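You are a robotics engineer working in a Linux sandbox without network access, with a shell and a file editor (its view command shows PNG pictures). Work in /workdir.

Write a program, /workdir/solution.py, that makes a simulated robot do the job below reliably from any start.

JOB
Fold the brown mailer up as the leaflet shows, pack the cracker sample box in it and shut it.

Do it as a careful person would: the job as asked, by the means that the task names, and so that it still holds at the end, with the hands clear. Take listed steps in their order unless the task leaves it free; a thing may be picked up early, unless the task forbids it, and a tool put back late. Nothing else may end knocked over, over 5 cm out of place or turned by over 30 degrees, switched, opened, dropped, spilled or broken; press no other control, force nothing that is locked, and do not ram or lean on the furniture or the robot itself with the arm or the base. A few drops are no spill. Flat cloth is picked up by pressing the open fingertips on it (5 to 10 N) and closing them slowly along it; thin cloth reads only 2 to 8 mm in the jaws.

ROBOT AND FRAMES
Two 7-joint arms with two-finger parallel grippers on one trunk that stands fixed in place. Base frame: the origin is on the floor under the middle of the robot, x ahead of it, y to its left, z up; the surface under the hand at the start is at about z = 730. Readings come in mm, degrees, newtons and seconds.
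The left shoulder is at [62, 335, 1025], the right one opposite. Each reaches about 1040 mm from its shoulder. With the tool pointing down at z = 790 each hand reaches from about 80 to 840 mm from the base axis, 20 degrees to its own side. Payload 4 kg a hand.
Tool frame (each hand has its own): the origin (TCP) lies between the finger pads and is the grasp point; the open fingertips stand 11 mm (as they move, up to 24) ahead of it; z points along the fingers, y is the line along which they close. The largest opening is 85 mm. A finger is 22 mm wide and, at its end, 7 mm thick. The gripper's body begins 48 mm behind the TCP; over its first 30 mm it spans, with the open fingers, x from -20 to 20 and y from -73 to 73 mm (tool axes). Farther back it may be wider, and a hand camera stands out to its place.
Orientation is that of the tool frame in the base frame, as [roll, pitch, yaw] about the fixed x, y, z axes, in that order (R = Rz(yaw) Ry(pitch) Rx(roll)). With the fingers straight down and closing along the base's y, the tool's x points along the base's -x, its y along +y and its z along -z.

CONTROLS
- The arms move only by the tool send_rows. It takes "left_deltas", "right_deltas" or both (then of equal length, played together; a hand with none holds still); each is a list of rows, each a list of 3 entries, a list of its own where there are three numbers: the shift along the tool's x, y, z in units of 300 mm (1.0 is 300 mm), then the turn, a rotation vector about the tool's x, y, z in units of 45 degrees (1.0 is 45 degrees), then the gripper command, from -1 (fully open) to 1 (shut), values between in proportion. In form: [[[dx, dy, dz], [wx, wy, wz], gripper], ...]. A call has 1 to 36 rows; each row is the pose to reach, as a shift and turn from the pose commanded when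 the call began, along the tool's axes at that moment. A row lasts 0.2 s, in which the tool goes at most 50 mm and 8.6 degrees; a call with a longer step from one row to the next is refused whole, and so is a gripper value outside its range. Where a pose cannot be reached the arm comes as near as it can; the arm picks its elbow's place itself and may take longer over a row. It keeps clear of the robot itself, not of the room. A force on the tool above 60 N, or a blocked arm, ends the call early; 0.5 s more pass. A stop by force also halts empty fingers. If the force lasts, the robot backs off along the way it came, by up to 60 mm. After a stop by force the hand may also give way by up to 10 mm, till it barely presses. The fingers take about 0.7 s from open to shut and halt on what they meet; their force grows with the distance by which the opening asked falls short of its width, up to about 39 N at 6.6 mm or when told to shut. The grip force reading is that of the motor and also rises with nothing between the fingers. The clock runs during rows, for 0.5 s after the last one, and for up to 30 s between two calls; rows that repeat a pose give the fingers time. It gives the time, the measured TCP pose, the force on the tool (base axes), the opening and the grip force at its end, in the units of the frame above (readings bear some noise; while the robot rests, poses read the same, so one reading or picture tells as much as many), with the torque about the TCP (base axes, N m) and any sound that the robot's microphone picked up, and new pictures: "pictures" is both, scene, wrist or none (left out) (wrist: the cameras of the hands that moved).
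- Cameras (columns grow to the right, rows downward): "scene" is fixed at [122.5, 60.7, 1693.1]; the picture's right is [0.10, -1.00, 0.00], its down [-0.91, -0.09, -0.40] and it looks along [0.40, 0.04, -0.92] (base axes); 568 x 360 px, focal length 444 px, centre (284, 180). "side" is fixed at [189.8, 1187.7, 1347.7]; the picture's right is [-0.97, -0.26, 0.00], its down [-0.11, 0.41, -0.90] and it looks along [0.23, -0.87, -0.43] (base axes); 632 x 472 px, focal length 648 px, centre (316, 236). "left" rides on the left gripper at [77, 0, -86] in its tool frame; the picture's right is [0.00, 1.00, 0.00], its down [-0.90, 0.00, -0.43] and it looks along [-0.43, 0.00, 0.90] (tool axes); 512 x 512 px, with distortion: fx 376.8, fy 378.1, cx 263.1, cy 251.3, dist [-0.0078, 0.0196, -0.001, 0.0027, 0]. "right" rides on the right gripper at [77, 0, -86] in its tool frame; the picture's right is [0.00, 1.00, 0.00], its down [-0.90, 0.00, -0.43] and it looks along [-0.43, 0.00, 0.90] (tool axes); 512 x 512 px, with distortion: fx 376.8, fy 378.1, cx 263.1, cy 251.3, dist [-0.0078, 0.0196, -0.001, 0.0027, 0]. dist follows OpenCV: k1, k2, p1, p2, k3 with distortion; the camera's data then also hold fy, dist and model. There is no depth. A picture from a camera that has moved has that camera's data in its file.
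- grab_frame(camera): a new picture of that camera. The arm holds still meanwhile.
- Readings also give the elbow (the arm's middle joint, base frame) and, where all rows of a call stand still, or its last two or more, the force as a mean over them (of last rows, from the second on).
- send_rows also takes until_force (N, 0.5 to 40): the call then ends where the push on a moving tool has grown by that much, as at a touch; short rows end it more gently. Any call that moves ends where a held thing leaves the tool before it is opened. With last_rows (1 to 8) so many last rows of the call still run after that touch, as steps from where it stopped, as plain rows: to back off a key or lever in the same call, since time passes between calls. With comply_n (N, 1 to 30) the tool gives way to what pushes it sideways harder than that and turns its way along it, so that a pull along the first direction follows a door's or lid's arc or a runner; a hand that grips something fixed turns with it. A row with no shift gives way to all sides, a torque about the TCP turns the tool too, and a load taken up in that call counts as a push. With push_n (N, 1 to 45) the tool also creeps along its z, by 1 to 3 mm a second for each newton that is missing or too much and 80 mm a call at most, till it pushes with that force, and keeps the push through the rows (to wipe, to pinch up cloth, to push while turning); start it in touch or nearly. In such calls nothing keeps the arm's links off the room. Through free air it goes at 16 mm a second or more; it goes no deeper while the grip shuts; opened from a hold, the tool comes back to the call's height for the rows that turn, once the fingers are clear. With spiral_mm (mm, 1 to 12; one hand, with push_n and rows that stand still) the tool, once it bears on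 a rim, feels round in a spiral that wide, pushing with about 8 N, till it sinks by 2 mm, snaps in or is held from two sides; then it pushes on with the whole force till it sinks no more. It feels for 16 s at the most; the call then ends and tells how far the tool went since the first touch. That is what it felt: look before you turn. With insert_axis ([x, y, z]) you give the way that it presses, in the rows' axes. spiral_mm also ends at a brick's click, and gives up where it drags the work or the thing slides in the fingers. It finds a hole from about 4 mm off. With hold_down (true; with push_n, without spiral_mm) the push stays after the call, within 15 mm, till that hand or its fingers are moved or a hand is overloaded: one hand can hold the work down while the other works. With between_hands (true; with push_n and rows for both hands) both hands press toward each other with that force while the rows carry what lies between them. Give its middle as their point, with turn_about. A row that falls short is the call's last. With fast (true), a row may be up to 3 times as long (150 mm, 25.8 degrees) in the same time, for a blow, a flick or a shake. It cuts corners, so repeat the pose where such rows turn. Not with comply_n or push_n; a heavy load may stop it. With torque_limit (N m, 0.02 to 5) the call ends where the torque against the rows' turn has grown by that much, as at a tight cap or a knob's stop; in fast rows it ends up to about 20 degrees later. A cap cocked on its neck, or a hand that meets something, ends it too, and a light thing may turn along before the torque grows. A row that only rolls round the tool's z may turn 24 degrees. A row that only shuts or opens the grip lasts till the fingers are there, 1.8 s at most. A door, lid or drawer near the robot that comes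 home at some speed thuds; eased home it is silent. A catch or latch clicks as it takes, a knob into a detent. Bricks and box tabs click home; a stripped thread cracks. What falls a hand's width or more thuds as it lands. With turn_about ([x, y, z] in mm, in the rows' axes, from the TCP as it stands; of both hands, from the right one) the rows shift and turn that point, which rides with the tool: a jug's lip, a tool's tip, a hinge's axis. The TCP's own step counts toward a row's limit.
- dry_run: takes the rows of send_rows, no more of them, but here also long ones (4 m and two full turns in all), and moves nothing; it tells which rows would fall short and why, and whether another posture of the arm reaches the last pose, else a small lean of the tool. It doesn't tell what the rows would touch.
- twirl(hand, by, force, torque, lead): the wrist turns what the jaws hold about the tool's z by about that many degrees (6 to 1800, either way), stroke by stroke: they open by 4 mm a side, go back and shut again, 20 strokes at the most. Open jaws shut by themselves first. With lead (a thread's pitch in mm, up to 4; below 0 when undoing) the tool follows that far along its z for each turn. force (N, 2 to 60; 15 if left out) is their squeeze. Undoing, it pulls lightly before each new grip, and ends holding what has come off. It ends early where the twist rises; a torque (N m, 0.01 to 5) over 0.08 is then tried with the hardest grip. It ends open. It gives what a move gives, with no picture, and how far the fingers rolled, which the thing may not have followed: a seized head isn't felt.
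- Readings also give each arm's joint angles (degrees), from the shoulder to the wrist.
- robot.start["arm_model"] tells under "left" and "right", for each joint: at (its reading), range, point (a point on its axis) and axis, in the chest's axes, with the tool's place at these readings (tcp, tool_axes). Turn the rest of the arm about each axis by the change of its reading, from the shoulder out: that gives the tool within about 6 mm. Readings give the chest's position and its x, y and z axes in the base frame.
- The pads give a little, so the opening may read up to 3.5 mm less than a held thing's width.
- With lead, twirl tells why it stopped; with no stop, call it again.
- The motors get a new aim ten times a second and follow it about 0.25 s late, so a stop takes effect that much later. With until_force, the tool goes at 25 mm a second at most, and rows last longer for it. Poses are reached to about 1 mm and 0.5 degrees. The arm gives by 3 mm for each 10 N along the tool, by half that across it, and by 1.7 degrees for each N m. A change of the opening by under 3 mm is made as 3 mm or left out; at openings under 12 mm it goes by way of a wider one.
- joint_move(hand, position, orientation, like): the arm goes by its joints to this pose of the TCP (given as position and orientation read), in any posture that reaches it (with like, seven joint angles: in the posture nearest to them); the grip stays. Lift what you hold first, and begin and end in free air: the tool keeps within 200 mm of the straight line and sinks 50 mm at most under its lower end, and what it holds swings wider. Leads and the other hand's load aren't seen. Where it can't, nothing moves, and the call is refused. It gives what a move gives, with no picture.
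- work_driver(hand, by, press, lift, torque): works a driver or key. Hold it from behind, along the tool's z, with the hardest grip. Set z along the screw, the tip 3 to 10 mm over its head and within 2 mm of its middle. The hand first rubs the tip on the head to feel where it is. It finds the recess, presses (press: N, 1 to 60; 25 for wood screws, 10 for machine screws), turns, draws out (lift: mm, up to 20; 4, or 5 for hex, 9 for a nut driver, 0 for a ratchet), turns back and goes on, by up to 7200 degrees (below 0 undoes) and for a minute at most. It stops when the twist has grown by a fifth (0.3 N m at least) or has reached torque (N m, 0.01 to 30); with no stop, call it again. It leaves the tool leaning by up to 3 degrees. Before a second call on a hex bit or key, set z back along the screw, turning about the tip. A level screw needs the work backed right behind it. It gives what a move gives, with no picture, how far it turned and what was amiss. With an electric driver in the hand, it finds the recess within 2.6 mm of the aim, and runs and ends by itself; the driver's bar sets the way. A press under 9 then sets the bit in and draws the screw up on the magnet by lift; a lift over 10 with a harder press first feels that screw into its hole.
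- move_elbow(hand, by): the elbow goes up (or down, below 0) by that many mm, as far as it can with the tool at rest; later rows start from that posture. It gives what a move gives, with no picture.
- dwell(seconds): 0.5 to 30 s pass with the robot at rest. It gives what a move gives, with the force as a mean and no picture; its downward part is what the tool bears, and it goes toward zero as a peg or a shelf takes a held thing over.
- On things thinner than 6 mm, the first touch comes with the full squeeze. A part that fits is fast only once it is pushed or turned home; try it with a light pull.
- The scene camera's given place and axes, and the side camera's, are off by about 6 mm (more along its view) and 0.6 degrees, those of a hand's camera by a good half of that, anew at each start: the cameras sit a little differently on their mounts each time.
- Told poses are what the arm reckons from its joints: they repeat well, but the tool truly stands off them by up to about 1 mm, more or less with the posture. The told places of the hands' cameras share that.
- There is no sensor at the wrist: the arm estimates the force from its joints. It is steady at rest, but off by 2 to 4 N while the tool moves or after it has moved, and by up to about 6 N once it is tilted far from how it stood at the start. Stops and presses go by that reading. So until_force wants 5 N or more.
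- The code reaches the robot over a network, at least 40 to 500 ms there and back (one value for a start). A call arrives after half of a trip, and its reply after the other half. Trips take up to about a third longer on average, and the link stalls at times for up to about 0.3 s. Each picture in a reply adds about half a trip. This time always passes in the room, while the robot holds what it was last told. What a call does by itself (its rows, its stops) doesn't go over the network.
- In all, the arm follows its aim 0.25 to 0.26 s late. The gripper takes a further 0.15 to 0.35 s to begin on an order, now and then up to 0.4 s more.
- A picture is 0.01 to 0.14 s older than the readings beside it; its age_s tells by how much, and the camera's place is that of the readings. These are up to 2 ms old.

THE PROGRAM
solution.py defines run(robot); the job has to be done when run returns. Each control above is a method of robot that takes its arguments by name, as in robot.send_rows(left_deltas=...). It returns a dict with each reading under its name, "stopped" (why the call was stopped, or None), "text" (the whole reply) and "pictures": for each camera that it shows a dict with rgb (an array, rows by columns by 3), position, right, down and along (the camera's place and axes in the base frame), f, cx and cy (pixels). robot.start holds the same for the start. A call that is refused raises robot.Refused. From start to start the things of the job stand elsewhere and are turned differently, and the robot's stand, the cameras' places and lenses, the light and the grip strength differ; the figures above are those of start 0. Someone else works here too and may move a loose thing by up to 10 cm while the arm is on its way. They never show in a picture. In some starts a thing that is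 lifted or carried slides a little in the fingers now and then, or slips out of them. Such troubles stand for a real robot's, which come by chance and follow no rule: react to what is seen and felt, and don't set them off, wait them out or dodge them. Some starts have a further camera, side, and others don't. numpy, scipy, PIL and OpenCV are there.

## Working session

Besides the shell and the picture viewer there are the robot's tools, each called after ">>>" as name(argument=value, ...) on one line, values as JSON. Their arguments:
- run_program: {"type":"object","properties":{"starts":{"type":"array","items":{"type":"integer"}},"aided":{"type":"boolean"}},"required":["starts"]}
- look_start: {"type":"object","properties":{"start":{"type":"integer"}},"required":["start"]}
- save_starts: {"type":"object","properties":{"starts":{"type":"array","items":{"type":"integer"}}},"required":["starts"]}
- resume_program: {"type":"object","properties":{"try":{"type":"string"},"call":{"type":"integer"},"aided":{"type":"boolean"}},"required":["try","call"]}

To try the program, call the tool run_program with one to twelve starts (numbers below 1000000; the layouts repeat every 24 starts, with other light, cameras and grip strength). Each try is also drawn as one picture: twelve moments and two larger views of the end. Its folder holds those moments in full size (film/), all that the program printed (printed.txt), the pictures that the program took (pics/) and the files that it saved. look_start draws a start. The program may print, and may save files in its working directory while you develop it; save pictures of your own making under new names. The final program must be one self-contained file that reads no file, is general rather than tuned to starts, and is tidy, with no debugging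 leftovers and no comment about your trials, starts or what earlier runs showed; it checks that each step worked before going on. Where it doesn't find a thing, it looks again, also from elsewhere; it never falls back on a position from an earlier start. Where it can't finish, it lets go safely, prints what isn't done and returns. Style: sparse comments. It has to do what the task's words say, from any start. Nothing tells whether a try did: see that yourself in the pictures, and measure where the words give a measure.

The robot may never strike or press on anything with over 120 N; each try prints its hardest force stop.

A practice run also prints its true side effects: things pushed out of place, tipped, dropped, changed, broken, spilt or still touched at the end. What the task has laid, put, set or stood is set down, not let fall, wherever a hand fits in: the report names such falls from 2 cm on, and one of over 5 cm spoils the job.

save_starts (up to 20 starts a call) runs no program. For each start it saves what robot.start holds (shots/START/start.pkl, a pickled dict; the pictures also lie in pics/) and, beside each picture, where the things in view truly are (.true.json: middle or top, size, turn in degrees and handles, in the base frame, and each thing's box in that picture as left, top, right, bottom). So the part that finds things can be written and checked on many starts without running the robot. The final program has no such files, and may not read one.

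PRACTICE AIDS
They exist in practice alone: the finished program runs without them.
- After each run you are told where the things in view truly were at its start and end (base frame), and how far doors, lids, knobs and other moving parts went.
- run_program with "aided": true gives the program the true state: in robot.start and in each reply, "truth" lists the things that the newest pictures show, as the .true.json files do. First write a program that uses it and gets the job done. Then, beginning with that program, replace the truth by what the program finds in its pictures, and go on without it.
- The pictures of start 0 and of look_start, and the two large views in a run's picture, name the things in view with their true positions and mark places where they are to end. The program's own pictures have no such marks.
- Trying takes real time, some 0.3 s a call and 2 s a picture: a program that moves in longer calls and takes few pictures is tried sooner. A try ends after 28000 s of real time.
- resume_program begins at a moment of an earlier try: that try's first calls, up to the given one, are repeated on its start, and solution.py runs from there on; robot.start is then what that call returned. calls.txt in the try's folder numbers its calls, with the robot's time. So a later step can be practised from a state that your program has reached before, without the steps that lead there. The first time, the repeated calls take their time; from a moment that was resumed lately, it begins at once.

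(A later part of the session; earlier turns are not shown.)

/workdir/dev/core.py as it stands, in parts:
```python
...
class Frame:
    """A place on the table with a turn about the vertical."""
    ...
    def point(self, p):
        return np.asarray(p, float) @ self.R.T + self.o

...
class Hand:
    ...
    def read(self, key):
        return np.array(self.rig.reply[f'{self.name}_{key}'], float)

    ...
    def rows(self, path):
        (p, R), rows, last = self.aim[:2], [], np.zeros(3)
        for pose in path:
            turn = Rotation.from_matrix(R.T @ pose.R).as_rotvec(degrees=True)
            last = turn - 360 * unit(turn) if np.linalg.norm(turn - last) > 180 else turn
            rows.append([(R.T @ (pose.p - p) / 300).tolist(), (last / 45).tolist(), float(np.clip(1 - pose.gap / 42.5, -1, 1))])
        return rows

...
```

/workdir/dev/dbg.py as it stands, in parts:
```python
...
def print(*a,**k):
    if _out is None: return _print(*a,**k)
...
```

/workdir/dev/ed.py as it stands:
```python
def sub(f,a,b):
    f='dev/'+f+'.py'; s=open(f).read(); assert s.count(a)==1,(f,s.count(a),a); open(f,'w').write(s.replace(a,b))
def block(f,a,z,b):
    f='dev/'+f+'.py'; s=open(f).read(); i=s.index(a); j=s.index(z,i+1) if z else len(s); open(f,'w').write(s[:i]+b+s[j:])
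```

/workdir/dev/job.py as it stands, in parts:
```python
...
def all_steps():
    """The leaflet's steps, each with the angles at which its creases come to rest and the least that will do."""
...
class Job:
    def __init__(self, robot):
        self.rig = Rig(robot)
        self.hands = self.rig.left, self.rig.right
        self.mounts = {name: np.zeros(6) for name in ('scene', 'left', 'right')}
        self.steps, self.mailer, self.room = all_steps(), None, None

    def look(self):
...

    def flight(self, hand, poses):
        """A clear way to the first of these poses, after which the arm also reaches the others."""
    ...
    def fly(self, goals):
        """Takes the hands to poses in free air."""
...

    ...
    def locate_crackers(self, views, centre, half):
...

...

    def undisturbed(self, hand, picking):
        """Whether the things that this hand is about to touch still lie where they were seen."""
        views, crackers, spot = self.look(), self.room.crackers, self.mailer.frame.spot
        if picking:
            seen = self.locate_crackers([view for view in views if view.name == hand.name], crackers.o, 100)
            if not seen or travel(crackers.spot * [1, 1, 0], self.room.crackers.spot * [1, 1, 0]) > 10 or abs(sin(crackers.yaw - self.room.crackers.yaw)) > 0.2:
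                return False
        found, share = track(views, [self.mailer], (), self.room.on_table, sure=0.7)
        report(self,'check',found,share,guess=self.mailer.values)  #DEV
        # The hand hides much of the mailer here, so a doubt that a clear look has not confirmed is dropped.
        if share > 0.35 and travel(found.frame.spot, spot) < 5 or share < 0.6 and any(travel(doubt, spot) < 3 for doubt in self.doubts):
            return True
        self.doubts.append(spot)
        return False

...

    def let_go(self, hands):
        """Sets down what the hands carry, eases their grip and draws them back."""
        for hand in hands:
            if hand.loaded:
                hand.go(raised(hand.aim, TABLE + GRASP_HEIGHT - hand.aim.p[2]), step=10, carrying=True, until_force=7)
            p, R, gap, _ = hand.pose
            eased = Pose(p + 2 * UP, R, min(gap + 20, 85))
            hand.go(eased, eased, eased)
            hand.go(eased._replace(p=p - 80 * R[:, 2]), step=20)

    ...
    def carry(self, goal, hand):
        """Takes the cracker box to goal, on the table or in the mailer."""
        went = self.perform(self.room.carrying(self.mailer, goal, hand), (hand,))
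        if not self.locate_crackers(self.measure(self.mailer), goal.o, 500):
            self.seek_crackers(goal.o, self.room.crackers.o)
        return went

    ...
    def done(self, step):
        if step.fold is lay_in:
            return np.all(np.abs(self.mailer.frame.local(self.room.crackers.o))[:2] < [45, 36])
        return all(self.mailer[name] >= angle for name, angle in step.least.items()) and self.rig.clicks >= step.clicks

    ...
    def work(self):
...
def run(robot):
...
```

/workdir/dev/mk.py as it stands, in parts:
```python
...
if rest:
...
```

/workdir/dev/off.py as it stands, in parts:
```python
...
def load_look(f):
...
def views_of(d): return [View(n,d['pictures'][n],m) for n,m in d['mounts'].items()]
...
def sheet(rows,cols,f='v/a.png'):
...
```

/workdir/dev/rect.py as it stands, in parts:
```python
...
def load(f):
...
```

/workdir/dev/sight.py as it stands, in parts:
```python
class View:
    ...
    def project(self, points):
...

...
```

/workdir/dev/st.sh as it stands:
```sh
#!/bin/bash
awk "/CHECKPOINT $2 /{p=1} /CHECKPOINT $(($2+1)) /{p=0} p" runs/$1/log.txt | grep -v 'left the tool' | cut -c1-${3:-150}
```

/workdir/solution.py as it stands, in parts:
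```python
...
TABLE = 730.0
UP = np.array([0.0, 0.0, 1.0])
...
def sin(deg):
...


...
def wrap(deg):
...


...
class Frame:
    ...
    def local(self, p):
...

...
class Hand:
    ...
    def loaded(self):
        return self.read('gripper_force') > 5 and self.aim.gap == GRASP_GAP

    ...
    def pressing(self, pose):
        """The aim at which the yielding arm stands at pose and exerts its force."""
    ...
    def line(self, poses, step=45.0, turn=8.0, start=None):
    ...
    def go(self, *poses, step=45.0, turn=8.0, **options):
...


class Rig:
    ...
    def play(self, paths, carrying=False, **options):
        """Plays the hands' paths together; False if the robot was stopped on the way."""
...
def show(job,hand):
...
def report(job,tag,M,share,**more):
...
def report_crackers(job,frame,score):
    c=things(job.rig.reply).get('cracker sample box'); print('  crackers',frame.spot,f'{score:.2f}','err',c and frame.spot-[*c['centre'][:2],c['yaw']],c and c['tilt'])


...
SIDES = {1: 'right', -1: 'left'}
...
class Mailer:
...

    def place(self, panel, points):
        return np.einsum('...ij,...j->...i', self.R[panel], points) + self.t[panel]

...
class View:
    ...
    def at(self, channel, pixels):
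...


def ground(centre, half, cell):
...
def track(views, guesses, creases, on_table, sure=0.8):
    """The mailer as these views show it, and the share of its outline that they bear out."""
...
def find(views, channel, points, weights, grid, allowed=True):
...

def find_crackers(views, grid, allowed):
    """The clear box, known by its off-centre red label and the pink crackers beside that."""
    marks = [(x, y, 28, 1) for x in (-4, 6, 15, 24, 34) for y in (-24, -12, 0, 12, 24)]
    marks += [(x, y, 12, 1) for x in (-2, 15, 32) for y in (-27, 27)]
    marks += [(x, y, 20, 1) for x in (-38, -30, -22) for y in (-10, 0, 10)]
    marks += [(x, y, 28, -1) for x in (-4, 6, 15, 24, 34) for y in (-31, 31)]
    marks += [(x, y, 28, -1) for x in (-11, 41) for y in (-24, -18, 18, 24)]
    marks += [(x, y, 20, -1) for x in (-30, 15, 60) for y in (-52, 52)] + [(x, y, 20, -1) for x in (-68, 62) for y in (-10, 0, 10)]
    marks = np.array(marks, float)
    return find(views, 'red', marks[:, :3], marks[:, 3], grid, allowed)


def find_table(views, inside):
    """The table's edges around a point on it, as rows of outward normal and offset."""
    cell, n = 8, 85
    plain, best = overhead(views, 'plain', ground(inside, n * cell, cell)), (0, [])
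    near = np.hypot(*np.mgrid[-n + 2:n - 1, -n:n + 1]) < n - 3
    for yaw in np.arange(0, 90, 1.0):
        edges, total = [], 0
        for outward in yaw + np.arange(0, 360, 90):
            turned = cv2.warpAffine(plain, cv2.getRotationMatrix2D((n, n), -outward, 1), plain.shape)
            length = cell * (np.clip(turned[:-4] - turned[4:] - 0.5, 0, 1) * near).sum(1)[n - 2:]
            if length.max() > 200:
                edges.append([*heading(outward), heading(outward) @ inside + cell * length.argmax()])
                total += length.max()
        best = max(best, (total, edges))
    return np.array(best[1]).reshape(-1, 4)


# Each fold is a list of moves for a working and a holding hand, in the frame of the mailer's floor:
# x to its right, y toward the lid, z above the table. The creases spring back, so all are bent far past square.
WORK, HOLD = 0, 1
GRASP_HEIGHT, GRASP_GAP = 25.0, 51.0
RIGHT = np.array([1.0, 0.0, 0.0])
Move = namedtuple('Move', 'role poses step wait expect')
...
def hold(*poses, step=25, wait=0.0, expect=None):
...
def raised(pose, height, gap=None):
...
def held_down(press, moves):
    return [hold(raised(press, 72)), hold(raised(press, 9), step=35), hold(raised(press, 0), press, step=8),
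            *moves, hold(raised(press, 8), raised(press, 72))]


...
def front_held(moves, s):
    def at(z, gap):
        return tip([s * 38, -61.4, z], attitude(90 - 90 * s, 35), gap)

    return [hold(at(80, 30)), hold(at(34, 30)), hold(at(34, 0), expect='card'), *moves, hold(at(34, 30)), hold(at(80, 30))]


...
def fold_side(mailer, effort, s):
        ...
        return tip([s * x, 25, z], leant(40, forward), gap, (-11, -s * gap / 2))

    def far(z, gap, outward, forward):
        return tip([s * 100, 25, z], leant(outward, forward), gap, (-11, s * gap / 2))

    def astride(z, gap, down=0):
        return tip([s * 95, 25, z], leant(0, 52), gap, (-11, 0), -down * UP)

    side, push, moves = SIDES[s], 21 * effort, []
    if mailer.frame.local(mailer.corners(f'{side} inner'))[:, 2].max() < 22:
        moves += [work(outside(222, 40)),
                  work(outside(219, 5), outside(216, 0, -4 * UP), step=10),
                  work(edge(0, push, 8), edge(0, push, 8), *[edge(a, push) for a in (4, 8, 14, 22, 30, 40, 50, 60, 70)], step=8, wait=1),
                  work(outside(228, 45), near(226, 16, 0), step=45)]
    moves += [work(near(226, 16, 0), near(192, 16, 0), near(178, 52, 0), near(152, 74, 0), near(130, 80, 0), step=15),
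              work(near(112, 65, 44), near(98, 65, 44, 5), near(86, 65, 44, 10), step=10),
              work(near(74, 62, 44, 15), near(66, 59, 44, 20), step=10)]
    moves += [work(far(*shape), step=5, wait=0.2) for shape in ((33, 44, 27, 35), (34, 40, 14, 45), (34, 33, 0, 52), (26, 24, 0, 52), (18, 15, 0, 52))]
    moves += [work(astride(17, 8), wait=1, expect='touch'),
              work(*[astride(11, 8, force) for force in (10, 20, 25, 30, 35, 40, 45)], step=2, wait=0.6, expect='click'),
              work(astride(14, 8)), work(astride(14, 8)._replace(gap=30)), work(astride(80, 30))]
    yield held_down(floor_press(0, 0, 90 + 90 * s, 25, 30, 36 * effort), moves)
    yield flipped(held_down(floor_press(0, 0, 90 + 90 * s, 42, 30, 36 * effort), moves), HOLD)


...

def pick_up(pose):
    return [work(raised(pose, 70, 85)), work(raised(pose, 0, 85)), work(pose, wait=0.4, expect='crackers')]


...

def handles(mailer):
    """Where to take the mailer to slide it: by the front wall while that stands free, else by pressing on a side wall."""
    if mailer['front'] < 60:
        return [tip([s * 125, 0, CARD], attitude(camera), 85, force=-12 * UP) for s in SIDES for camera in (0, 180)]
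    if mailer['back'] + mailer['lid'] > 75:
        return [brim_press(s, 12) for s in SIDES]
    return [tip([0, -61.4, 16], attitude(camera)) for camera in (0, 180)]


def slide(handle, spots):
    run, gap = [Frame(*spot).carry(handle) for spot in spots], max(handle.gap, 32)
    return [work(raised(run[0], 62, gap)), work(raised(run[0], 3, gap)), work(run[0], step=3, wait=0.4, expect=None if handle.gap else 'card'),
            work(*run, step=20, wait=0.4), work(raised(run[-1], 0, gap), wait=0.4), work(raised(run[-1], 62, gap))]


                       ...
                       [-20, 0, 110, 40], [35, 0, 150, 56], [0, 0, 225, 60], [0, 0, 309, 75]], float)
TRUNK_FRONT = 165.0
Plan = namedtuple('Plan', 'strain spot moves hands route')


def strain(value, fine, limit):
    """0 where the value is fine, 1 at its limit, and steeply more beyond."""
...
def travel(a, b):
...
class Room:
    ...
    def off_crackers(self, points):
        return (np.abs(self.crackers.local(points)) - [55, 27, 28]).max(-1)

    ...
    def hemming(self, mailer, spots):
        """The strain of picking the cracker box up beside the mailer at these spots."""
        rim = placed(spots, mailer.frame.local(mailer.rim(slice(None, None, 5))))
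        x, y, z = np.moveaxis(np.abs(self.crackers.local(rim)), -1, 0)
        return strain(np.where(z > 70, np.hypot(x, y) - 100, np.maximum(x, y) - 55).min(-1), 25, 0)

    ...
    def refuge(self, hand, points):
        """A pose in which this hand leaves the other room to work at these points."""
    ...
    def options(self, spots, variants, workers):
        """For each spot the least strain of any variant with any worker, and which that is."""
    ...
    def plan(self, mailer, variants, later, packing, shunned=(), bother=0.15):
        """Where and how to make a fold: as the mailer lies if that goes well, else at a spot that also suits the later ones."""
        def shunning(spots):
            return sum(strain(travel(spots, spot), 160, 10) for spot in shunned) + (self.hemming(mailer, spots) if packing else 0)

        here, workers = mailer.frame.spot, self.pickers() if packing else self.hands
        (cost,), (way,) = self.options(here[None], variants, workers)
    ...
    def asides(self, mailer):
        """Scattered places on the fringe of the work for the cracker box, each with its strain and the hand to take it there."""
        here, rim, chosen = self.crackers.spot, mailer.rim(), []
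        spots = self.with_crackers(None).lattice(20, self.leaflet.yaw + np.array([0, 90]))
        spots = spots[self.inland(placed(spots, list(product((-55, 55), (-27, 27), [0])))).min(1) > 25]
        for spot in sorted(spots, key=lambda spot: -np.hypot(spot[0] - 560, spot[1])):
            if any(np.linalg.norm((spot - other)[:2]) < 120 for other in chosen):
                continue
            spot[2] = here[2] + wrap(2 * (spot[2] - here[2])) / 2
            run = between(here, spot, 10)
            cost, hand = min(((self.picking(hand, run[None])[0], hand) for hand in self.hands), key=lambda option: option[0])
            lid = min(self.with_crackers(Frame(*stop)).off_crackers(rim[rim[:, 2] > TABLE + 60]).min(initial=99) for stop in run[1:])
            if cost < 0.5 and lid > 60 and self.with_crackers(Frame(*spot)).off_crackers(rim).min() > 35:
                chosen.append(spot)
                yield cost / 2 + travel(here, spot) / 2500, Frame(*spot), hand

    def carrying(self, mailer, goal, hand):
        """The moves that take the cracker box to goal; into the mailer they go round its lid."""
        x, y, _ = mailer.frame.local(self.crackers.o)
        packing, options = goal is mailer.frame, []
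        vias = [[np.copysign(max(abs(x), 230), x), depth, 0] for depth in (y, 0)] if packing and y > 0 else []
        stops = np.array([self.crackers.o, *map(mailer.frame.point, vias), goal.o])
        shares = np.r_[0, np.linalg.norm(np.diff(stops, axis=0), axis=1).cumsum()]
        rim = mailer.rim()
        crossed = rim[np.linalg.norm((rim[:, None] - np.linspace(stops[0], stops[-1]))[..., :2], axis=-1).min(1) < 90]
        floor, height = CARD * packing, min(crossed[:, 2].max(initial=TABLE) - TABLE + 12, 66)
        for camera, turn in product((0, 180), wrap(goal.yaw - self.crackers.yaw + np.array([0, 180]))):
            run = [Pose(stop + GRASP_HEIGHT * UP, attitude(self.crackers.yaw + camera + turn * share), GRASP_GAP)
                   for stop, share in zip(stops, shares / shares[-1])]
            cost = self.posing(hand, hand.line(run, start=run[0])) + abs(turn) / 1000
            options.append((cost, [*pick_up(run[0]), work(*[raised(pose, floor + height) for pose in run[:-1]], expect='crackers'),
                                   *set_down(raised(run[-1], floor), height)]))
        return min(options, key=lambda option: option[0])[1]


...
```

```bash
cd /workdir && dev/st.sh 054_start135 7 120 | sed -n 10,36p; echo; dev/st.sh 054_start109 7 120 | head -22; echo; dev/st.sh 054_start210 7 120 | grep crackers | tr -s ' ' | tr '\n' ';'; echo; awk "/CHECKPOINT 7 /{p=1} /CHECKPOINT 8 /{p=0} p" runs/054_start83/log.txt | cut -c1-130 | head -24
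```

```text
MEASURE 540s [ 516.1   90.2 -119.9] 0.91 err 1.5 1.9 -0.1 
  crackers [ 506.7 -199.9 -116. ] 0.36 err [-0.3  4.1  0. ] 0
PLAN pack the cracker box try 0 strain 0.00 [ 516.1   90.2 -119.9] right 0
  crackers [ 506.7 -200.9 -118. ] 0.49 err [-0.3  3.1 -2. ] 0
CHECK 551s [ 517.4   90.6 -120. ] 0.88 err 2.5 1.0 0.0 
  552s r 256 137 85 d0 g85.1/0 F -1 -1 0 |  | 1 2 -0 
  553s r 254 143 24 d11 g86.4/2 F 1 3 18 |  | 1 2 -0  cr 536 -249 744 -114 0
  559s r 255 138 8 d3 g56.0/4 F 0 -1 8 |  | 1 2 -0  cr 499 -232 744 -114 0
ABORT at [2] crackers
MEASURE 569s [ 516.    90.2 -119.9] 0.91 err 1.4 1.9 -0.1 
  crackers [ 506.7 -250.9  123. ] 0.33 err [ -8.3 -11.9 239. ] 0
  crackers [ 508.1 -253.8  127. ] 0.33 err [ -6.9 -14.8 243. ] 0
PLAN pack the cracker box try 1 strain 0.00 [ 516.    90.2 -119.9] right 0
  crackers [ 511.1 -236.8 -117. ] 0.46 err [-3.9  2.2 -1. ] 0
DISTURBED
MEASURE 592s [ 516.1   90.2 -119.9] 0.91 err 1.5 1.8 -0.1 
  crackers [ 507.1 -251.8  123. ] 0.33 err [ -7.9 -12.8 239. ] 0
  crackers [ 508.  -251.8  123. ] 0.33 err [ -7.  -12.8 239. ] 0
PLAN pack the cracker box try 1 strain 0.00 [ 516.1   90.2 -119.9] right 0
  crackers [ 511.  -236.8 -117. ] 0.46 err [-4.   2.2 -1. ] 0
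DISTURBED
MEASURE 613s [ 516.    90.2 -120. ] 0.90 err 1.4 2.0 -0.0 
  crackers [ 507.  -251.8  127. ] 0.34 err [ -8.  -12.8 243. ] 0
  crackers [ 508.1 -251.8  123. ] 0.33 err [ -6.9 -12.8 239. ] 0
PLAN pack the cracker box try 1 strain 0.00 [ 516.    90.2 -120. ] right 0
  crackers [ 511.1 -236.8 -116. ] 0.46 err [-3.9  2.2  0. ] 0
DISTURBED

CHECKPOINT 7 796.2 [array([ 64,  34,  76,  85, -49,  71, -73]), array([ 27,  19,  42,  90, -31,  63, -64])]
PLAN pack the cracker box try 0 strain 0.00 [636.1 -95.  -90.3] right 0
UNWIND left [ 60  28  81  93 -33  84 -66]
    to [ 46  17  52  93 -19  77 -81]
  crackers [ 467.2 -280.2   92. ] 0.48 err [ 5.2 -0.2  3. ] 0
CHECK 810s [636.6 -95.3 -90.3] 0.89 err 0.7 1.4 0.3 
  812s r 184 -173 84 d1 g85.3/0 F 1 2 2 |  | 1 2 0 
  813s r 185 -173 14 d1 g85.3/0 F -1 1 3 |  | 1 2 0 
  820s r 185 -173 4 d1 g53.9/5 F 1 0 2 |  | 1 2 0 
ABORT at [2] crackers
MEASURE 832s [636.3 -94.8 -90.3] 0.92 err 1.1 1.7 0.3 
  crackers [ 460.2 -278.2   84. ] 0.33 err [-0.8  0.8 -4. ] 0
  crackers [ 459.1 -277.    86. ] 0.33 err [-1.9  2.  -2. ] 0
PLAN pack the cracker box try 1 strain 0.00 [636.3 -94.8 -90.3] right 0
  crackers [ 464.1 -279.    86. ] 0.49 err [ 3.1  0.  -2. ] 0
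CHECK 844s [636.7 -95.2 -90.3] 0.89 err 0.8 1.3 0.3 
  845s r 183 -177 84 d1 g85.3/0 F 0 2 2 |  | 1 2 0 
  847s r 183 -177 14 d0 g85.3/0 F 0 1 1 |  | 1 1 0 
  853s r 183 -176 5 d0 g54.8/6 F -1 1 2 |  | 1 1 0  cr 459 -279 744 88 0
  854s r 183 -177 73 d1 g54.8/6 F 0 2 1 |  | 1 2 0  cr 458 -279 813 88 0
  857s r 1 -1 72 d2 g54.8/6 F 1 -1 0 |  | 1 1 0  cr 635 -98 811 91 0
  861s r 0 0 8 d1 g54.8/6 F 0 0 3 |  | 1 1 0  cr 636 -98 747 91 0

 crackers [ 397.5 -143. 63. ] 0.42 err [-13.5 -28. 179. ] 0; crackers [ 410.5 -111. -119. ] 0.28 err [-0.5 4. -3. ] 0; crackers [ 408.8 -112.1 -115. ] 0.30 err [-2.2 2.9 1. ] 0; crackers [ 396.8 -142.1 63. ] 0.43 err [-14.2 -27.1 179. ] 0; crackers [ 409.8 -112.1 -119. ] 0.28 err [-1.2 2.9 -3. ] 0; crackers [ 408.8 -112. -115. ] 0.30 err [-2.2 3. 1. ] 0; crackers [ 396.8 -142. 63. ] 0.43 err [-14.2 -27. 179. ] 0; crackers [ 409.8 -112. -119. ] 0.27 err [-1.2 3. -3. ] 0; crackers [ 408.7 -112.2 -115. ] 0.29 err [-2.3 2.8 1. ] 0; crackers [ 396.7 -142.2 62. ] 0.42 err [-14.3 -27.2 178. ] 0; crackers [ 409.7 -112.2 -119. ] 0.28 err [-1.3 2.8 -3. ] 0; crackers [ 408.8 -112. -115. ] 0.30 err [-2.2 3. 1. ] 0; crackers [ 396.8 -142. 63. ] 0.43 err [-14.2 -27. 179. ] 0; crackers [ 409.8 -112. -119. ] 0.28 err [-1.2 3. -3. ] 0; crackers [ 410.8 -111. -119. ] 0.28 err [-0.2 4. -3. ] 0; crackers [ 410.8 -116. -118. ] 0.45 err [-0.2 -1. -2. ] 0; crackers [609.8 51. 88. ] 0.36 err [ -1.2 -30. 179. ] 0; crackers [610.8 81.7 -92. ] 0.42 err [-0.2 0.7 -1. ] 0;
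CHECKPOINT 7 656.9 [array([ 32,  19,  48,  91, -32,  66, -64]), array([ 63,  30,  70,  86, -44,  70, -77])]
PLAN pack the cracker box try 0 strain 0.00 [609.9  87.7 -89.9] left 0
  crackers [435.   44.9 155. ] 0.50 err [ 4.  -0.1 -2. ] 0
CHECK 666s [610.3  88.8 -90. ] 0.76 err 1.6 0.9 -0.0 
  668s l 43 -179 84 d1 g85.2/0 F 0 2 1 |  | 0 1 -0 
  670s l 43 -178 13 d1 g85.2/0 F 1 1 -1 |  | 0 1 -0 
  672s l 43 -179 4 d1 g54.9/17 F 1 2 0 |  | 0 1 -0 
   >> stopped in row 3 (left hand): the held thing left the tool; the commanded pose is now the measured one
    wanted give 0.0 3
  674s l 42 -179 72 d0 g51.5/0 F 1 1 -1 |  | 0 1 -0 
ABORT at [3] crackers
MEASURE 683s [609.9  87.8 -89.9] 0.81 err 0.8 1.1 -0.1 
  crackers [432.   44.9 154. ] 0.41 err [ 0.  -0.1 -1. ] 0
  crackers [431.9  45.7 155. ] 0.41 err [-0.1  0.7  0. ] 0
PLAN pack the cracker box try 1 strain 0.00 [609.9  87.8 -89.9] left 0
  crackers [433.9  43.7 152. ] 0.50 err [ 1.9 -1.3 -3. ] 0
CHECK 693s [610.3  88.6 -89.8] 0.76 err 1.4 0.9 -0.2 
  695s l 42 -178 85 d1 g85.2/0 F 0 1 1 |  | 1 1 -0 
  696s l 41 -178 14 d0 g85.2/0 F 1 2 2 |  | 1 1 -0 
  698s l 42 -178 5 d0 g53.9/18 F 1 1 2 |  | 1 1 -0 
  700s l 41 -178 74 d1 g53.9/18 F 1 2 0 |  | 1 1 -0  cr 433 46 813 155 0
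  703s l 0 0 73 d0 g53.9/18 F 0 1 0 |  | 1 1 -0  cr 610 87 812 91 0
  706s l 0 1 8 d1 g53.9/18 F 0 1 2 |  | 1 1 -0  cr 610 87 747 90 0
  708s l 0 -1 9 d1 g64.5/0 F 0 1 2 |  | 1 0 -0 
```

```bash
cd /workdir && grep -B8 -A1 "ABORT at .16" runs/054_start109/log.txt | cut -c1-130; dev/st.sh 054_start26 6 100 | tail -22 | head -16
```

```text
  499s r 90 32 31 d7 g15.9/12 F -4 0 10 | F=81 B=81 rt=44 | -2 1 0 
  502s r 93 32 23 d10 g10.7/6 F 3 1 20 | rt=57 | -2 1 0 
  504s r 93 32 21 d16 g10.4/5 F 3 1 28 | rt=63 ri=115 | -2 1 0 
  506s r 93 31 20 d18 g10.4/6 F 3 2 32 | B=83 rt=68 ri=111 | -2 1 0 
  508s r 93 31 19 d21 g10.4/6 F 4 2 36 | F=83 | -2 1 0 
  510s r 93 31 19 d24 g10.7/6 F 5 2 42 | rt=70 ri=109 | -2 1 0 
  511s r 93 31 19 d28 g10.7/5 F 4 3 46 |  | -2 1 0 
  513s r 93 30 18 d31 g10.7/5 F 5 3 50 |  | -2 1 0 
ABORT at [16] click
UNWIND right [ -37   29  -67   88 -154  -61   60]
--
  692s l -88 33 31 d8 g16.8/15 F 7 2 5 | lt=31 li=133 | 3 2 0 
  695s l -91 34 24 d12 g11.6/7 F -1 -1 14 | lt=52 li=123 | 3 2 0 
  698s l -91 33 22 d19 g10.7/6 F -1 1 23 | lt=56 li=121 | 3 2 0 
  700s l -91 33 21 d22 g10.4/6 F 0 2 25 | lt=60 li=118 | 3 2 0 
  702s l -92 33 19 d25 g11.3/6 F -1 2 29 | lt=70 li=108 | 3 2 0 
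  704s l -92 33 19 d29 g11.3/6 F -2 2 32 |  | 3 2 0 
  706s l -91 32 18 d32 g11.3/7 F -3 2 38 |  | 3 2 0 
  708s l -91 32 18 d32 g11.3/7 F -3 2 38 |  | 3 2 0 
ABORT at [16] click
UNWIND left [   4   22  -24   82 -172  -55   63]
  468s l -83 34 49 d1 g42.9/1 F -1 -4 -1 | lo=90 lt=9 li=94 | 0 2 -0 
  469s l -83 33 47 d1 g40.0/0 F 0 -1 0 | li=107 | 0 2 -0 
  470s l -84 32 43 d1 g33.1/1 F 1 -2 -1 | li=124 | 0 2 -0 
  472s l -88 32 36 d1 g24.1/1 F 1 -2 1 | li=140 | 0 2 -0 
  474s l -91 32 30 d4 g17.7/16 F 2 -4 4 | lt=30 li=133 | 0 2 -0 
  476s l -94 32 28 d3 g11.9/18 F 3 -4 3 | lt=47 li=127 | 0 2 -0 
  479s l -95 32 23 d10 g9.3/23 F -1 -5 16 | lt=60 li=120 | 0 2 -0 
  481s l -95 32 23 d17 g9.3/23 F -1 -6 25 |  | 0 2 -0 
  483s l -95 32 23 d20 g9.3/23 F -1 -6 30 |  | 0 2 -0 
  484s l -95 32 23 d23 g9.3/23 F -1 -5 34 |  | 0 2 -0 
  486s l -95 32 23 d26 g9.3/23 F -1 -5 38 | lt=63 li=117 | 0 2 -0 
  488s l -95 32 21 d28 g9.6/24 F 0 -4 41 | lt=74 li=106 | 0 2 -0 
   >> heard: click, click
  489s l -95 32 20 d30 g9.6/24 F 0 -3 43 | lt=81 li=99 | 0 2 -0 
  490s l -95 32 20 d3 g9.6/24 F 1 -1 -5 |  | 0 2 -0 
  492s l -95 31 21 d2 g30.4/0 F 1 -3 -2 |  | 0 2 -0 
```

```bash
cd /workdir && grep -B7 -A2 "heard" runs/054_start109/log.txt | cut -c1-110; grep -A4 "ABORT at .16" runs/054_start109/log.txt | grep MEASURE; grep -h -A1 heard runs/05[34]*/log.txt | grep -oE "g[0-9.]+/[0-9]+ F \S+ \S+ \S+" | awk '{print $1":"$5}' | sort | tr '\n' ' '; grep -E " (499|502|695|692)\.[0-9] s" runs/054_start109/calls.txt; for r in runs/054*; do echo -n "$(grep -ohE "g0.0/[0-9]+" $r/log.txt | sort | uniq -c | sort -n | tail -1 | cut -d/ -f2) "; done
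```

```text
  568s r 85 33 43 d2 g32.5/3 F 1 3 2 | ri=94 | 2 1 0 
  570s r 88 33 41 d6 g26.1/4 F 0 0 12 | ri=104 | 2 1 0 
  572s r 91 34 36 d9 g20.9/15 F -1 2 17 | B=80 rbe=89 rt=46 ri=112 | 2 1 0 
  575s r 96 34 31 d5 g10.4/6 F 1 2 10 | B=82 rt=57 ri=120 | 2 1 0 
  577s r 96 33 22 d8 g9.6/4 F 2 -1 18 | rt=64 ri=115 | 2 1 0 
  579s r 96 33 21 d12 g9.6/4 F 0 0 24 | rt=70 ri=109 | 2 1 0 
  581s r 96 33 20 d13 g9.9/5 F 0 0 27 | rt=78 ri=102 | 2 1 0 
   >> heard: click, click
   >> stopped in row 4 (right hand): the held thing left the tool; the commanded pose is now the measured one
   >> stopped in row 2 (right hand): the held thing left the tool; the commanded pose is now the measured one
--
  758s l -84 34 48 d1 g44.1/1 F -2 3 0 | lo=84 | 2 2 0 
  759s l -83 34 47 d2 g40.3/1 F -2 4 -1 | li=81 | 2 2 0 
  761s l -84 33 42 d1 g32.5/1 F -1 4 -2 | lo=88 lt=45 li=93 | 2 2 0 
  763s l -88 32 34 d1 g23.2/1 F 1 3 0 | lt=50 li=106 | 2 2 0 
  764s l -93 33 27 d1 g15.7/1 F 2 2 -1 | lo=90 lt=55 li=118 | 2 2 0 
  766s l -93 33 26 d2 g9.6/3 F 3 2 0 | lt=59 | 2 2 0 
  769s l -94 33 21 d8 g9.3/3 F -1 0 12 | lt=70 li=110 | 2 2 0 
   >> heard: click, click
  771s l -93 33 19 d12 g9.6/3 F -1 2 18 | lt=81 li=99 | 2 2 0 
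  772s l -94 33 20 d3 g9.6/4 F 0 4 -5 |  | 2 2 0 
MEASURE 540s [ 608.3  -24.6 -100.6] 0.91 err 2.2 1.1 0.6 ro=52 rt=40(0) ri=72(88)
MEASURE 732s [636.9 -94.1 -90.3] 0.92 err 1.9 2.1 0.3 lo=52 lt=39(0) li=79(106)
g9.4/24:38 g9.4/8:23 g9.5/3:29 g9.5/4:28 g9.5/7:22 g9.5/7:24 g9.5/7:26 g9.5/8:25 g9.5/8:36 g9.6/13:25 g9.6/14:35 g9.6/24:43 g9.6/3:18 g9.6/4:24 g9.6/4:26 g9.6/5:21 g9.6/5:22 g9.6/5:24 g9.6/5:30 g9.6/5:32 g9.6/6:26 g9.6/7:22 g9.6/7:25 g9.6/7:35 g9.6/8:31 g9.7/5:21 g9.7/6:25 g9.7/6:27 g9.7/6:27 g9.9/9:30 245 502.0 s send_rows
332 692.3 s send_rows
333 695.4 s send_rows
16 22 33 34 34 31 20 21 30 
```

```bash
cd /workdir && export OMP_NUM_THREADS=1 OPENBLAS_NUM_THREADS=1; cat > dev/t21.py <<'E'
exec(open('dev/off.py').read()); rows=[]
for r,tag,k in (('054_start135','check',-1),('054_start135','measure',-1),('054_start210','check',-1),('054_start83','check',0),('054_start210','measure',-1),('053_start23','measure',0)):
    L=[f for f in sorted(glob.glob(f'runs/{r}/look*.pkl')) if (d:=pickle.load(open(f,'rb')))['step']==7 and d['tag']==tag]; d=load_look(L[k]); V=views_of(d); c=d['truth']['cracker sample box']; F=Frame(*c['centre'][:2],c['yaw']); out=[]
    for v in V:
        im=np.ascontiguousarray(d['pictures'][v.name]['rgb'][...,::-1]); o=v.project(F.point([0,0,14])); h=85*v.focal[0]/np.linalg.norm(v.position-F.o); k=110/h
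        out.append(np.uint8(255*(cv2.warpAffine(im,np.array([[k,0,110-k*o[0]],[0,k,110-k*o[1]]]),(220,220),flags=cv2.INTER_CUBIC)/255)**.75))
    rows.append(np.hstack(out))
sheet(rows,2); print(c)
E
python3 dev/t21.py
```

```text
{'name': 'cracker sample box', 'centre': [652.0, -149.0, 744.0], 'size': [110.0, 54.0, 28.0], 'yaw': 50.0, 'tilt': 0, 'foot_top_z': [730.0, 758.0]}
```

View /workdir/v/a.png

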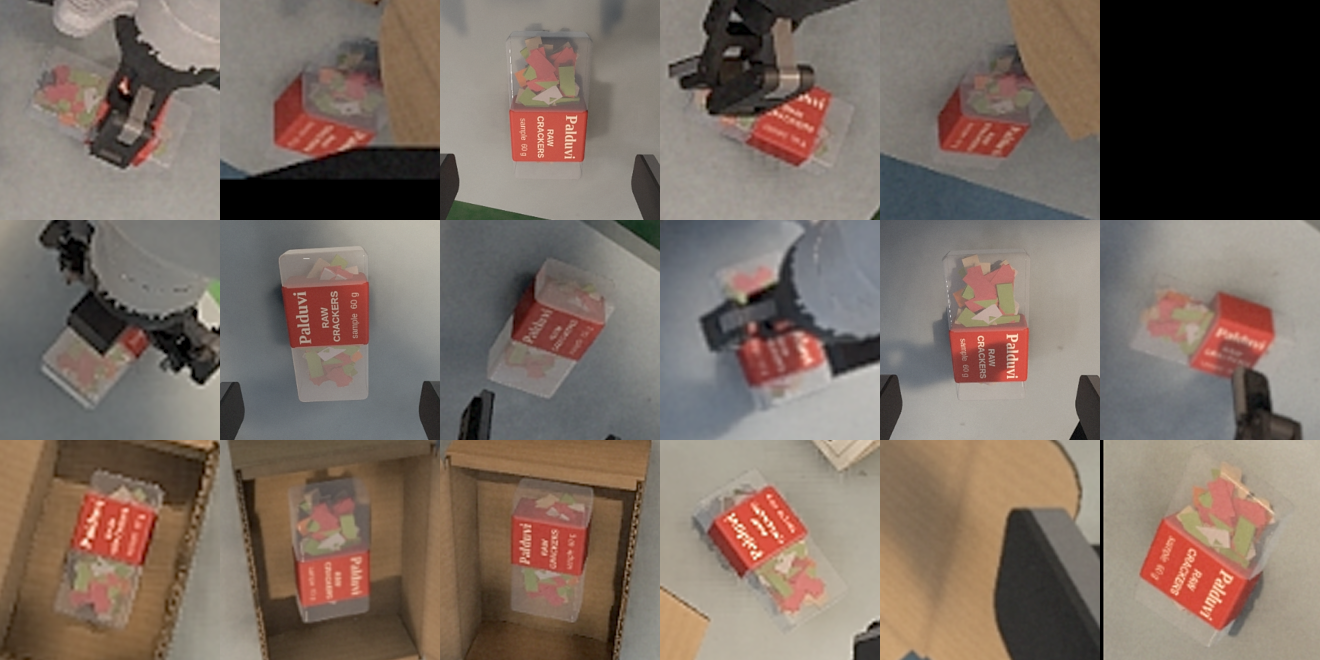

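```bash
cd /workdir && python3 - <<'E'
exec(open('dev/ed.py').read())
block('fit','def find_crackers','def find_table','''def find_crackers(views, grid, allowed=True, lift=0.0):
    """The middle of the red label round the clear box; the pink crackers beside it show the box's long axis."""
    marks = [(x, y, 28, 1) for x in (-19, -9, 0, 9, 19) for y in (-24, -12, 0, 12, 24)]
    marks += [(x, y, 12, 1) for x in (-17, 0, 17) for y in (-27, 27)]
    marks += [(x, y, 20, 1) for x in (-53, -45, -37) for y in (-10, 0, 10)]
    marks += [(x, y, 28, -1) for x in (-19, -9, 0, 9, 19) for y in (-31, 31)]
    marks += [(x, y, 28, -1) for x in (-26, 26) for y in (-24, -18, 18, 24)]
    marks += [(x, y, 20, -1) for x in (-45, 0, 45) for y in (-52, 52)] + [(x, y, 20, -1) for x in (-83, 47) for y in (-10, 0, 10)]
    marks = np.array(marks, float)
    return find(views, 'red', marks[:, :3] + lift * UP, marks[:, 3], grid, allowed)


def alike(a, b):
    """Whether two sightings of the cracker box agree, end for end or not."""
    return np.linalg.norm(a.o - b.o) < 9 and abs(sin(a.yaw - b.yaw)) < 0.2


''')
sub('plan',"return (np.abs(self.crackers.local(points)) - [55, 27, 28]).max(-1)","return (np.abs(self.crackers.local(points) - CRACKERS_MIDDLE) - [55, 27, 28]).max(-1)")
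sub('plan',"x, y, z = np.moveaxis(np.abs(self.crackers.local(rim)), -1, 0)","x, y, z = np.moveaxis(np.abs(self.crackers.local(rim)), -1, 0)")
sub('plan',"list(product((-55, 55), (-27, 27), [0]))","list(product((-65, 65), (-27, 27), [0]))")
sub('plan',"TRUNK_FRONT = 165.0\n","TRUNK_FRONT = 165.0\nCRACKERS_MIDDLE = np.array([-15.0, 0.0, 0.0])\n")
sub('plan',"""        def shunning(spots):
            return sum(strain(travel(spots, spot), 160, 10) for spot in shunned) + (self.hemming(mailer, spots) if packing else 0)
""","""        def shunning(spots):
            hemming = self.hemming(mailer, spots) if packing and not mailer.holds(self.crackers.o) else 0
            return hemming + sum(strain(travel(spots, spot), 160, 10) for spot in shunned)
""")
sub('plan',"if packing and y > 0 else []","if packing and y > 0 and not inside else []")
sub('plan',"packing, options = goal is mailer.frame, []","packing, inside, options = goal is mailer.frame, mailer.holds(self.crackers.o), []")
sub('plan',"*pick_up(run[0]),","*pick_up(run[0], 68 if inside else 85),")
sub('plan',"""            options.append((cost, [*pick_up(run[0], 68 if inside else 85), work(""","""            options.append((cost, [*pick_up(run[0], 68 if inside else 85),
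                                   work(""")
sub('model',"    def place(self, panel","""    def holds(self, point):
        return np.all(np.abs(self.frame.local(point))[:2] < [90, 58])

    def place(self, panel""")
block('skills','def pick_up','def handles','''def pick_up(pose, gap):
    return [work(raised(pose, 70, gap)), work(raised(pose, 0, gap), expect='air'), work(pose, wait=0.2, expect='crackers')]


def set_down(pose, height):
    return [work(raised(pose, height), expect='crackers'), work(pose, step=10, expect='ground'),
            work(raised(pose, 0, 64)), work(raised(pose, 70, 64))]


''')
sub('skills',"hold(raised(press, 9), step=35)","hold(raised(press, 9), step=35, expect='air')")
sub('skills',"hold(at(80, 30)), hold(at(34, 30)), hold(at(34, 0), expect='card'), *moves, hold","hold(at(80, 30)), hold(at(34, 30), expect='air'), hold(at(34, 0), expect='card'),\n            *moves, hold")
sub('skills',"work(raised(run[0], 3, gap)), work(run[0]","work(raised(run[0], 5, gap), expect='air'),\n            work(run[0]")
sub('skills',"25.0, 51.0","25.0, 50.0")
sub('skills',"work(*[astride(11, 8, force) for force in (10, 20, 25, 30, 35, 40, 45)], step=2, wait=0.6, expect='click'),",
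 "work(*presses[:-1], astride(19, 8)._replace(gap=14), astride(17, 8), *presses, step=2, wait=0.6, expect='click'),")
sub('skills',"    side, push, moves = SIDES[s], 21 * effort, []\n","    side, push, moves = SIDES[s], 21 * effort, []\n    presses = [astride(11, 8, force) for force in (10, 20, 25, 30, 35, 40, 45)]\n")
block('job','    def undisturbed','    def let_go','''    def undisturbed(self, picker, tolerance):
        """Whether the mailer, and the cracker box if a hand is about to pick it up, still lie where they were seen."""
        views, crackers, spot = self.look(), self.room.crackers, self.mailer.frame.spot
        if picker:
            seen = self.locate_crackers([view for view in views if view.name == picker.name], crackers.o, 100)
            if not seen or not alike(crackers, self.room.crackers):
                return False
        found, share = track(views, [self.mailer], (), self.room.on_table, sure=0.7)
        report(self,'check',found,share,guess=self.mailer.values)  #DEV
        # A hand hides much of the mailer here, so a doubt that a clear look has not confirmed is dropped.
        if share > 0.3 and travel(found.frame.spot, spot) < tolerance or share < 0.6 and any(travel(doubt, spot) < 5 for doubt in self.doubts):
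            return True
        self.doubts.append(spot)
        return False

    def off_centre(self, hand):
        """How far the carried box's label is from the middle of the fingers."""
        views, (p, R, _, _) = [view for view in self.look() if view.name == hand.name], hand.pose
        grid = ground(p, 70, 5)
        frame, score = find_crackers(views, grid, np.abs((grid - p) @ R[:, 1]) < 6, p[2] - TABLE - GRASP_HEIGHT)
        report(self,'held',self.mailer,score,guess=self.mailer.values); report_crackers(self,frame,score); print('  in hand',(frame.o-p)@R)  #DEV
        return R[:, 0] * np.clip((frame.o - p)[:2] @ R[:2, 0], -50, 50) * (score > 0.2)

    def latch(self, hand, poses, wait):
        """Presses harder and harder until both tabs have clicked; fingers that the card wedges apart squeeze more."""
        wedged = False
        for pose in poses:
            wedged = pose.force is not None and (wedged or hand.aim.gap < 9 and hand.pose.gap > 10.1 and hand.read('gripper_force') < 10)
            aim = hand.pressing(pose._replace(gap=pose.gap - 4 * wedged))
            if not self.rig.play({hand: hand.line([aim], 2) + [aim] * wait}):
                return False
            show(self,hand)  #DEV
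            if self.rig.clicks >= 2:
                break
        return self.rig.clicks > 0

    def act(self, hand, move):
        """Plays one move and tells whether the hand met with what it expected."""
        wait = round(move.wait / 0.2)
        if move.expect == 'click':
            return self.latch(hand, move.poses, wait)
        poses = [hand.pressing(pose) for pose in move.poses]
        guard = {'air': {'until_force': 10}, 'ground': {'until_force': 7}}.get(move.expect, {})
        through = self.rig.play({hand: hand.line(poses, move.step) + poses[-1:] * wait}, move.expect in ('crackers', 'ground'), **guard)
        show(self,hand)  #DEV
        if move.expect == 'ground':
            return hand.pose.p[2] < poses[-1].p[2] + 12
        return through and {'card': 1 < hand.pose.gap < 9, 'crackers': hand.loaded}.get(move.expect, True)

    def perform(self, moves, hands):
        """Plays moves given in the base frame: None if things were no longer where they were seen, else whether all went as planned."""
        runs = {hand: [pose for move in moves if move.role == role for pose in move.poses] for role, hand in enumerate(hands)}
        for hand in self.hands:
            if not runs.get(hand):
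                self.fly({hand: self.room.refuge(hand, [hands[0].aim.p, *(pose.p for pose in runs[hands[0]])])})
        flights = {hand: self.flight(hand, poses) for hand, poses in runs.items() if poses}
        if not all(flights.values()):
            raise OutOfReach
        slid, picker = np.zeros(3), hands[0] if moves[TAKING_HOLD].expect == 'crackers' else None
        for k, move in enumerate(moves):
            hand = hands[move.role]
            went = hand not in flights or self.rig.play({hand: flights.pop(hand)})
            if went and k == 0 and not self.undisturbed(picker, 5):
                print('DISTURBED')  #DEV
                return None
            if move.expect == 'ground':
                slid = -self.off_centre(hand)
                went = hand.go(hand.aim._replace(p=hand.aim.p + slid), carrying=True)
            went = went and self.act(hand, move._replace(poses=[pose._replace(p=pose.p + slid * (move.role == WORK)) for pose in move.poses]))
            if went and k == TAKING_HOLD and not self.undisturbed(None, 14):
                went = None
            if not went:
                print('ABORT at',k,move.expect,went)  #DEV
                if went is not None and move.poses[-1].force is not None:
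                    hand.most_give -= 2
                self.let_go([hand for hand in hands if runs[hand] and hand not in flights])
                return went
            if move.expect == 'touch':
                slid = np.clip(hand.pose.p - move.poses[-1].p, -9, 9) * [1, 1, 0]
        return True

''')
sub('skills',"WORK, HOLD = 0, 1\n","WORK, HOLD = 0, 1\nTAKING_HOLD = 2\n")
sub('skills',"# x to its right, y toward the lid, z above the table. The creases spring back, so all are bent far past square.",
"# x to its right, y toward the lid, z above the table. Its first three moves hover, come down and take hold.\n# The creases spring back, so all are bent far past square.")
sub('skills',"*presses, step=2, wait","*presses, wait")
sub('core',"return self.read('gripper_force') > 5 and self.aim.gap == GRASP_GAP","return self.aim.gap == GRASP_GAP and GRASP_GAP + 2 < self.pose.gap")
sub('job',"""        went = self.perform(self.room.carrying(self.mailer, goal, hand), (hand,))
""","""        aimed_at = self.room.crackers
        went = self.perform(self.room.carrying(self.mailer, goal, hand), (hand,))
        if went is None and not alike(aimed_at, self.room.crackers):
            return None
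""")
sub('job',"np.all(np.abs(self.mailer.frame.local(self.room.crackers.o))[:2] < [45, 36])","np.all(np.abs(self.mailer.frame.local(self.room.crackers.point(CRACKERS_MIDDLE)))[:2] < [26, 24])")
sub('job',"self.steps, self.mailer, self.room = all_steps(), None, None","self.steps, self.mailer, self.room, self.doubts = all_steps(), None, None, []")
sub('dbg',"c and frame.spot-[*c['centre'][:2],c['yaw']]","c and np.r_[Frame(*c['centre'][:2],c['yaw']).local(frame.o)[:2]-[15,0],wrap(frame.yaw-c['yaw'])]")
E
python3 dev/mk.py; grep -n "doubts" dev/job.py | cut -c1-90; python3 -m pyflakes solution.py 2>&1 | head
```

```text
29:        self.steps, self.mailer, self.room, self.doubts = all_steps(), None, None, []
127:        if share > 0.3 and travel(found.frame.spot, spot) < tolerance or share < 0.6 a
129:        self.doubts.append(spot)
python3.13: No module named pyflakes
```

```bash
cd /workdir && export OMP_NUM_THREADS=1 OPENBLAS_NUM_THREADS=1; python3 - <<'E'
exec(open('dev/ed.py').read())
sub('skills',"25.0, 50.0","25.0, 49.9")
E
python3 dev/mk.py; python3 dev/t7.py 0 1 | cut -c1-60; cat > dev/names.py <<'E'
# undefined names and attributes in solution.py
import ast,builtins,re,sys
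src=open(sys.argv[1] if len(sys.argv)>1 else 'solution.py').read(); t=ast.parse(src)
defs=set(dir(builtins)); loads=set(); attrs=set(); selfs=set()
for n in ast.walk(t):
    if isinstance(n,(ast.FunctionDef,ast.ClassDef)): defs.add(n.name)
    elif isinstance(n,ast.arg): defs.add(n.arg)
    elif isinstance(n,ast.alias): defs.add(n.asname or n.name)
    elif isinstance(n,ast.ExceptHandler): defs.add(n.name)
    elif isinstance(n,ast.Name): (loads if isinstance(n.ctx,ast.Load) else defs).add(n.id)
    elif isinstance(n,ast.Attribute):
        if isinstance(n.ctx,ast.Store): attrs.add(n.attr)
        elif isinstance(n.value,ast.Name) and n.value.id in('self','hand','job','room','mailer','view'): selfs.add(n.attr)
fn={n.name for n in ast.walk(t) if isinstance(n,ast.FunctionDef)}
print('undefined',loads-defs,'attrs',selfs-attrs-fn,'unused',[d for d in (defs|attrs)-set(dir(builtins))-{None} if len(re.findall(r'\b'+d+r'\b',src))<2])
E
python3 dev/names.py
```

```text
0 [466.0, 148.0, 38.0] Fr0.0 >1[490 150 20]ll0.2 Bl0.0 >1[46
1 [609.0, 257.0, -125.0] >1[580 180 0]Fr0.2 ll0.1 Bl0.1 >1[5
237 MB
undefined set() attrs {'min'} unused ['limits', '__getitem__']
```

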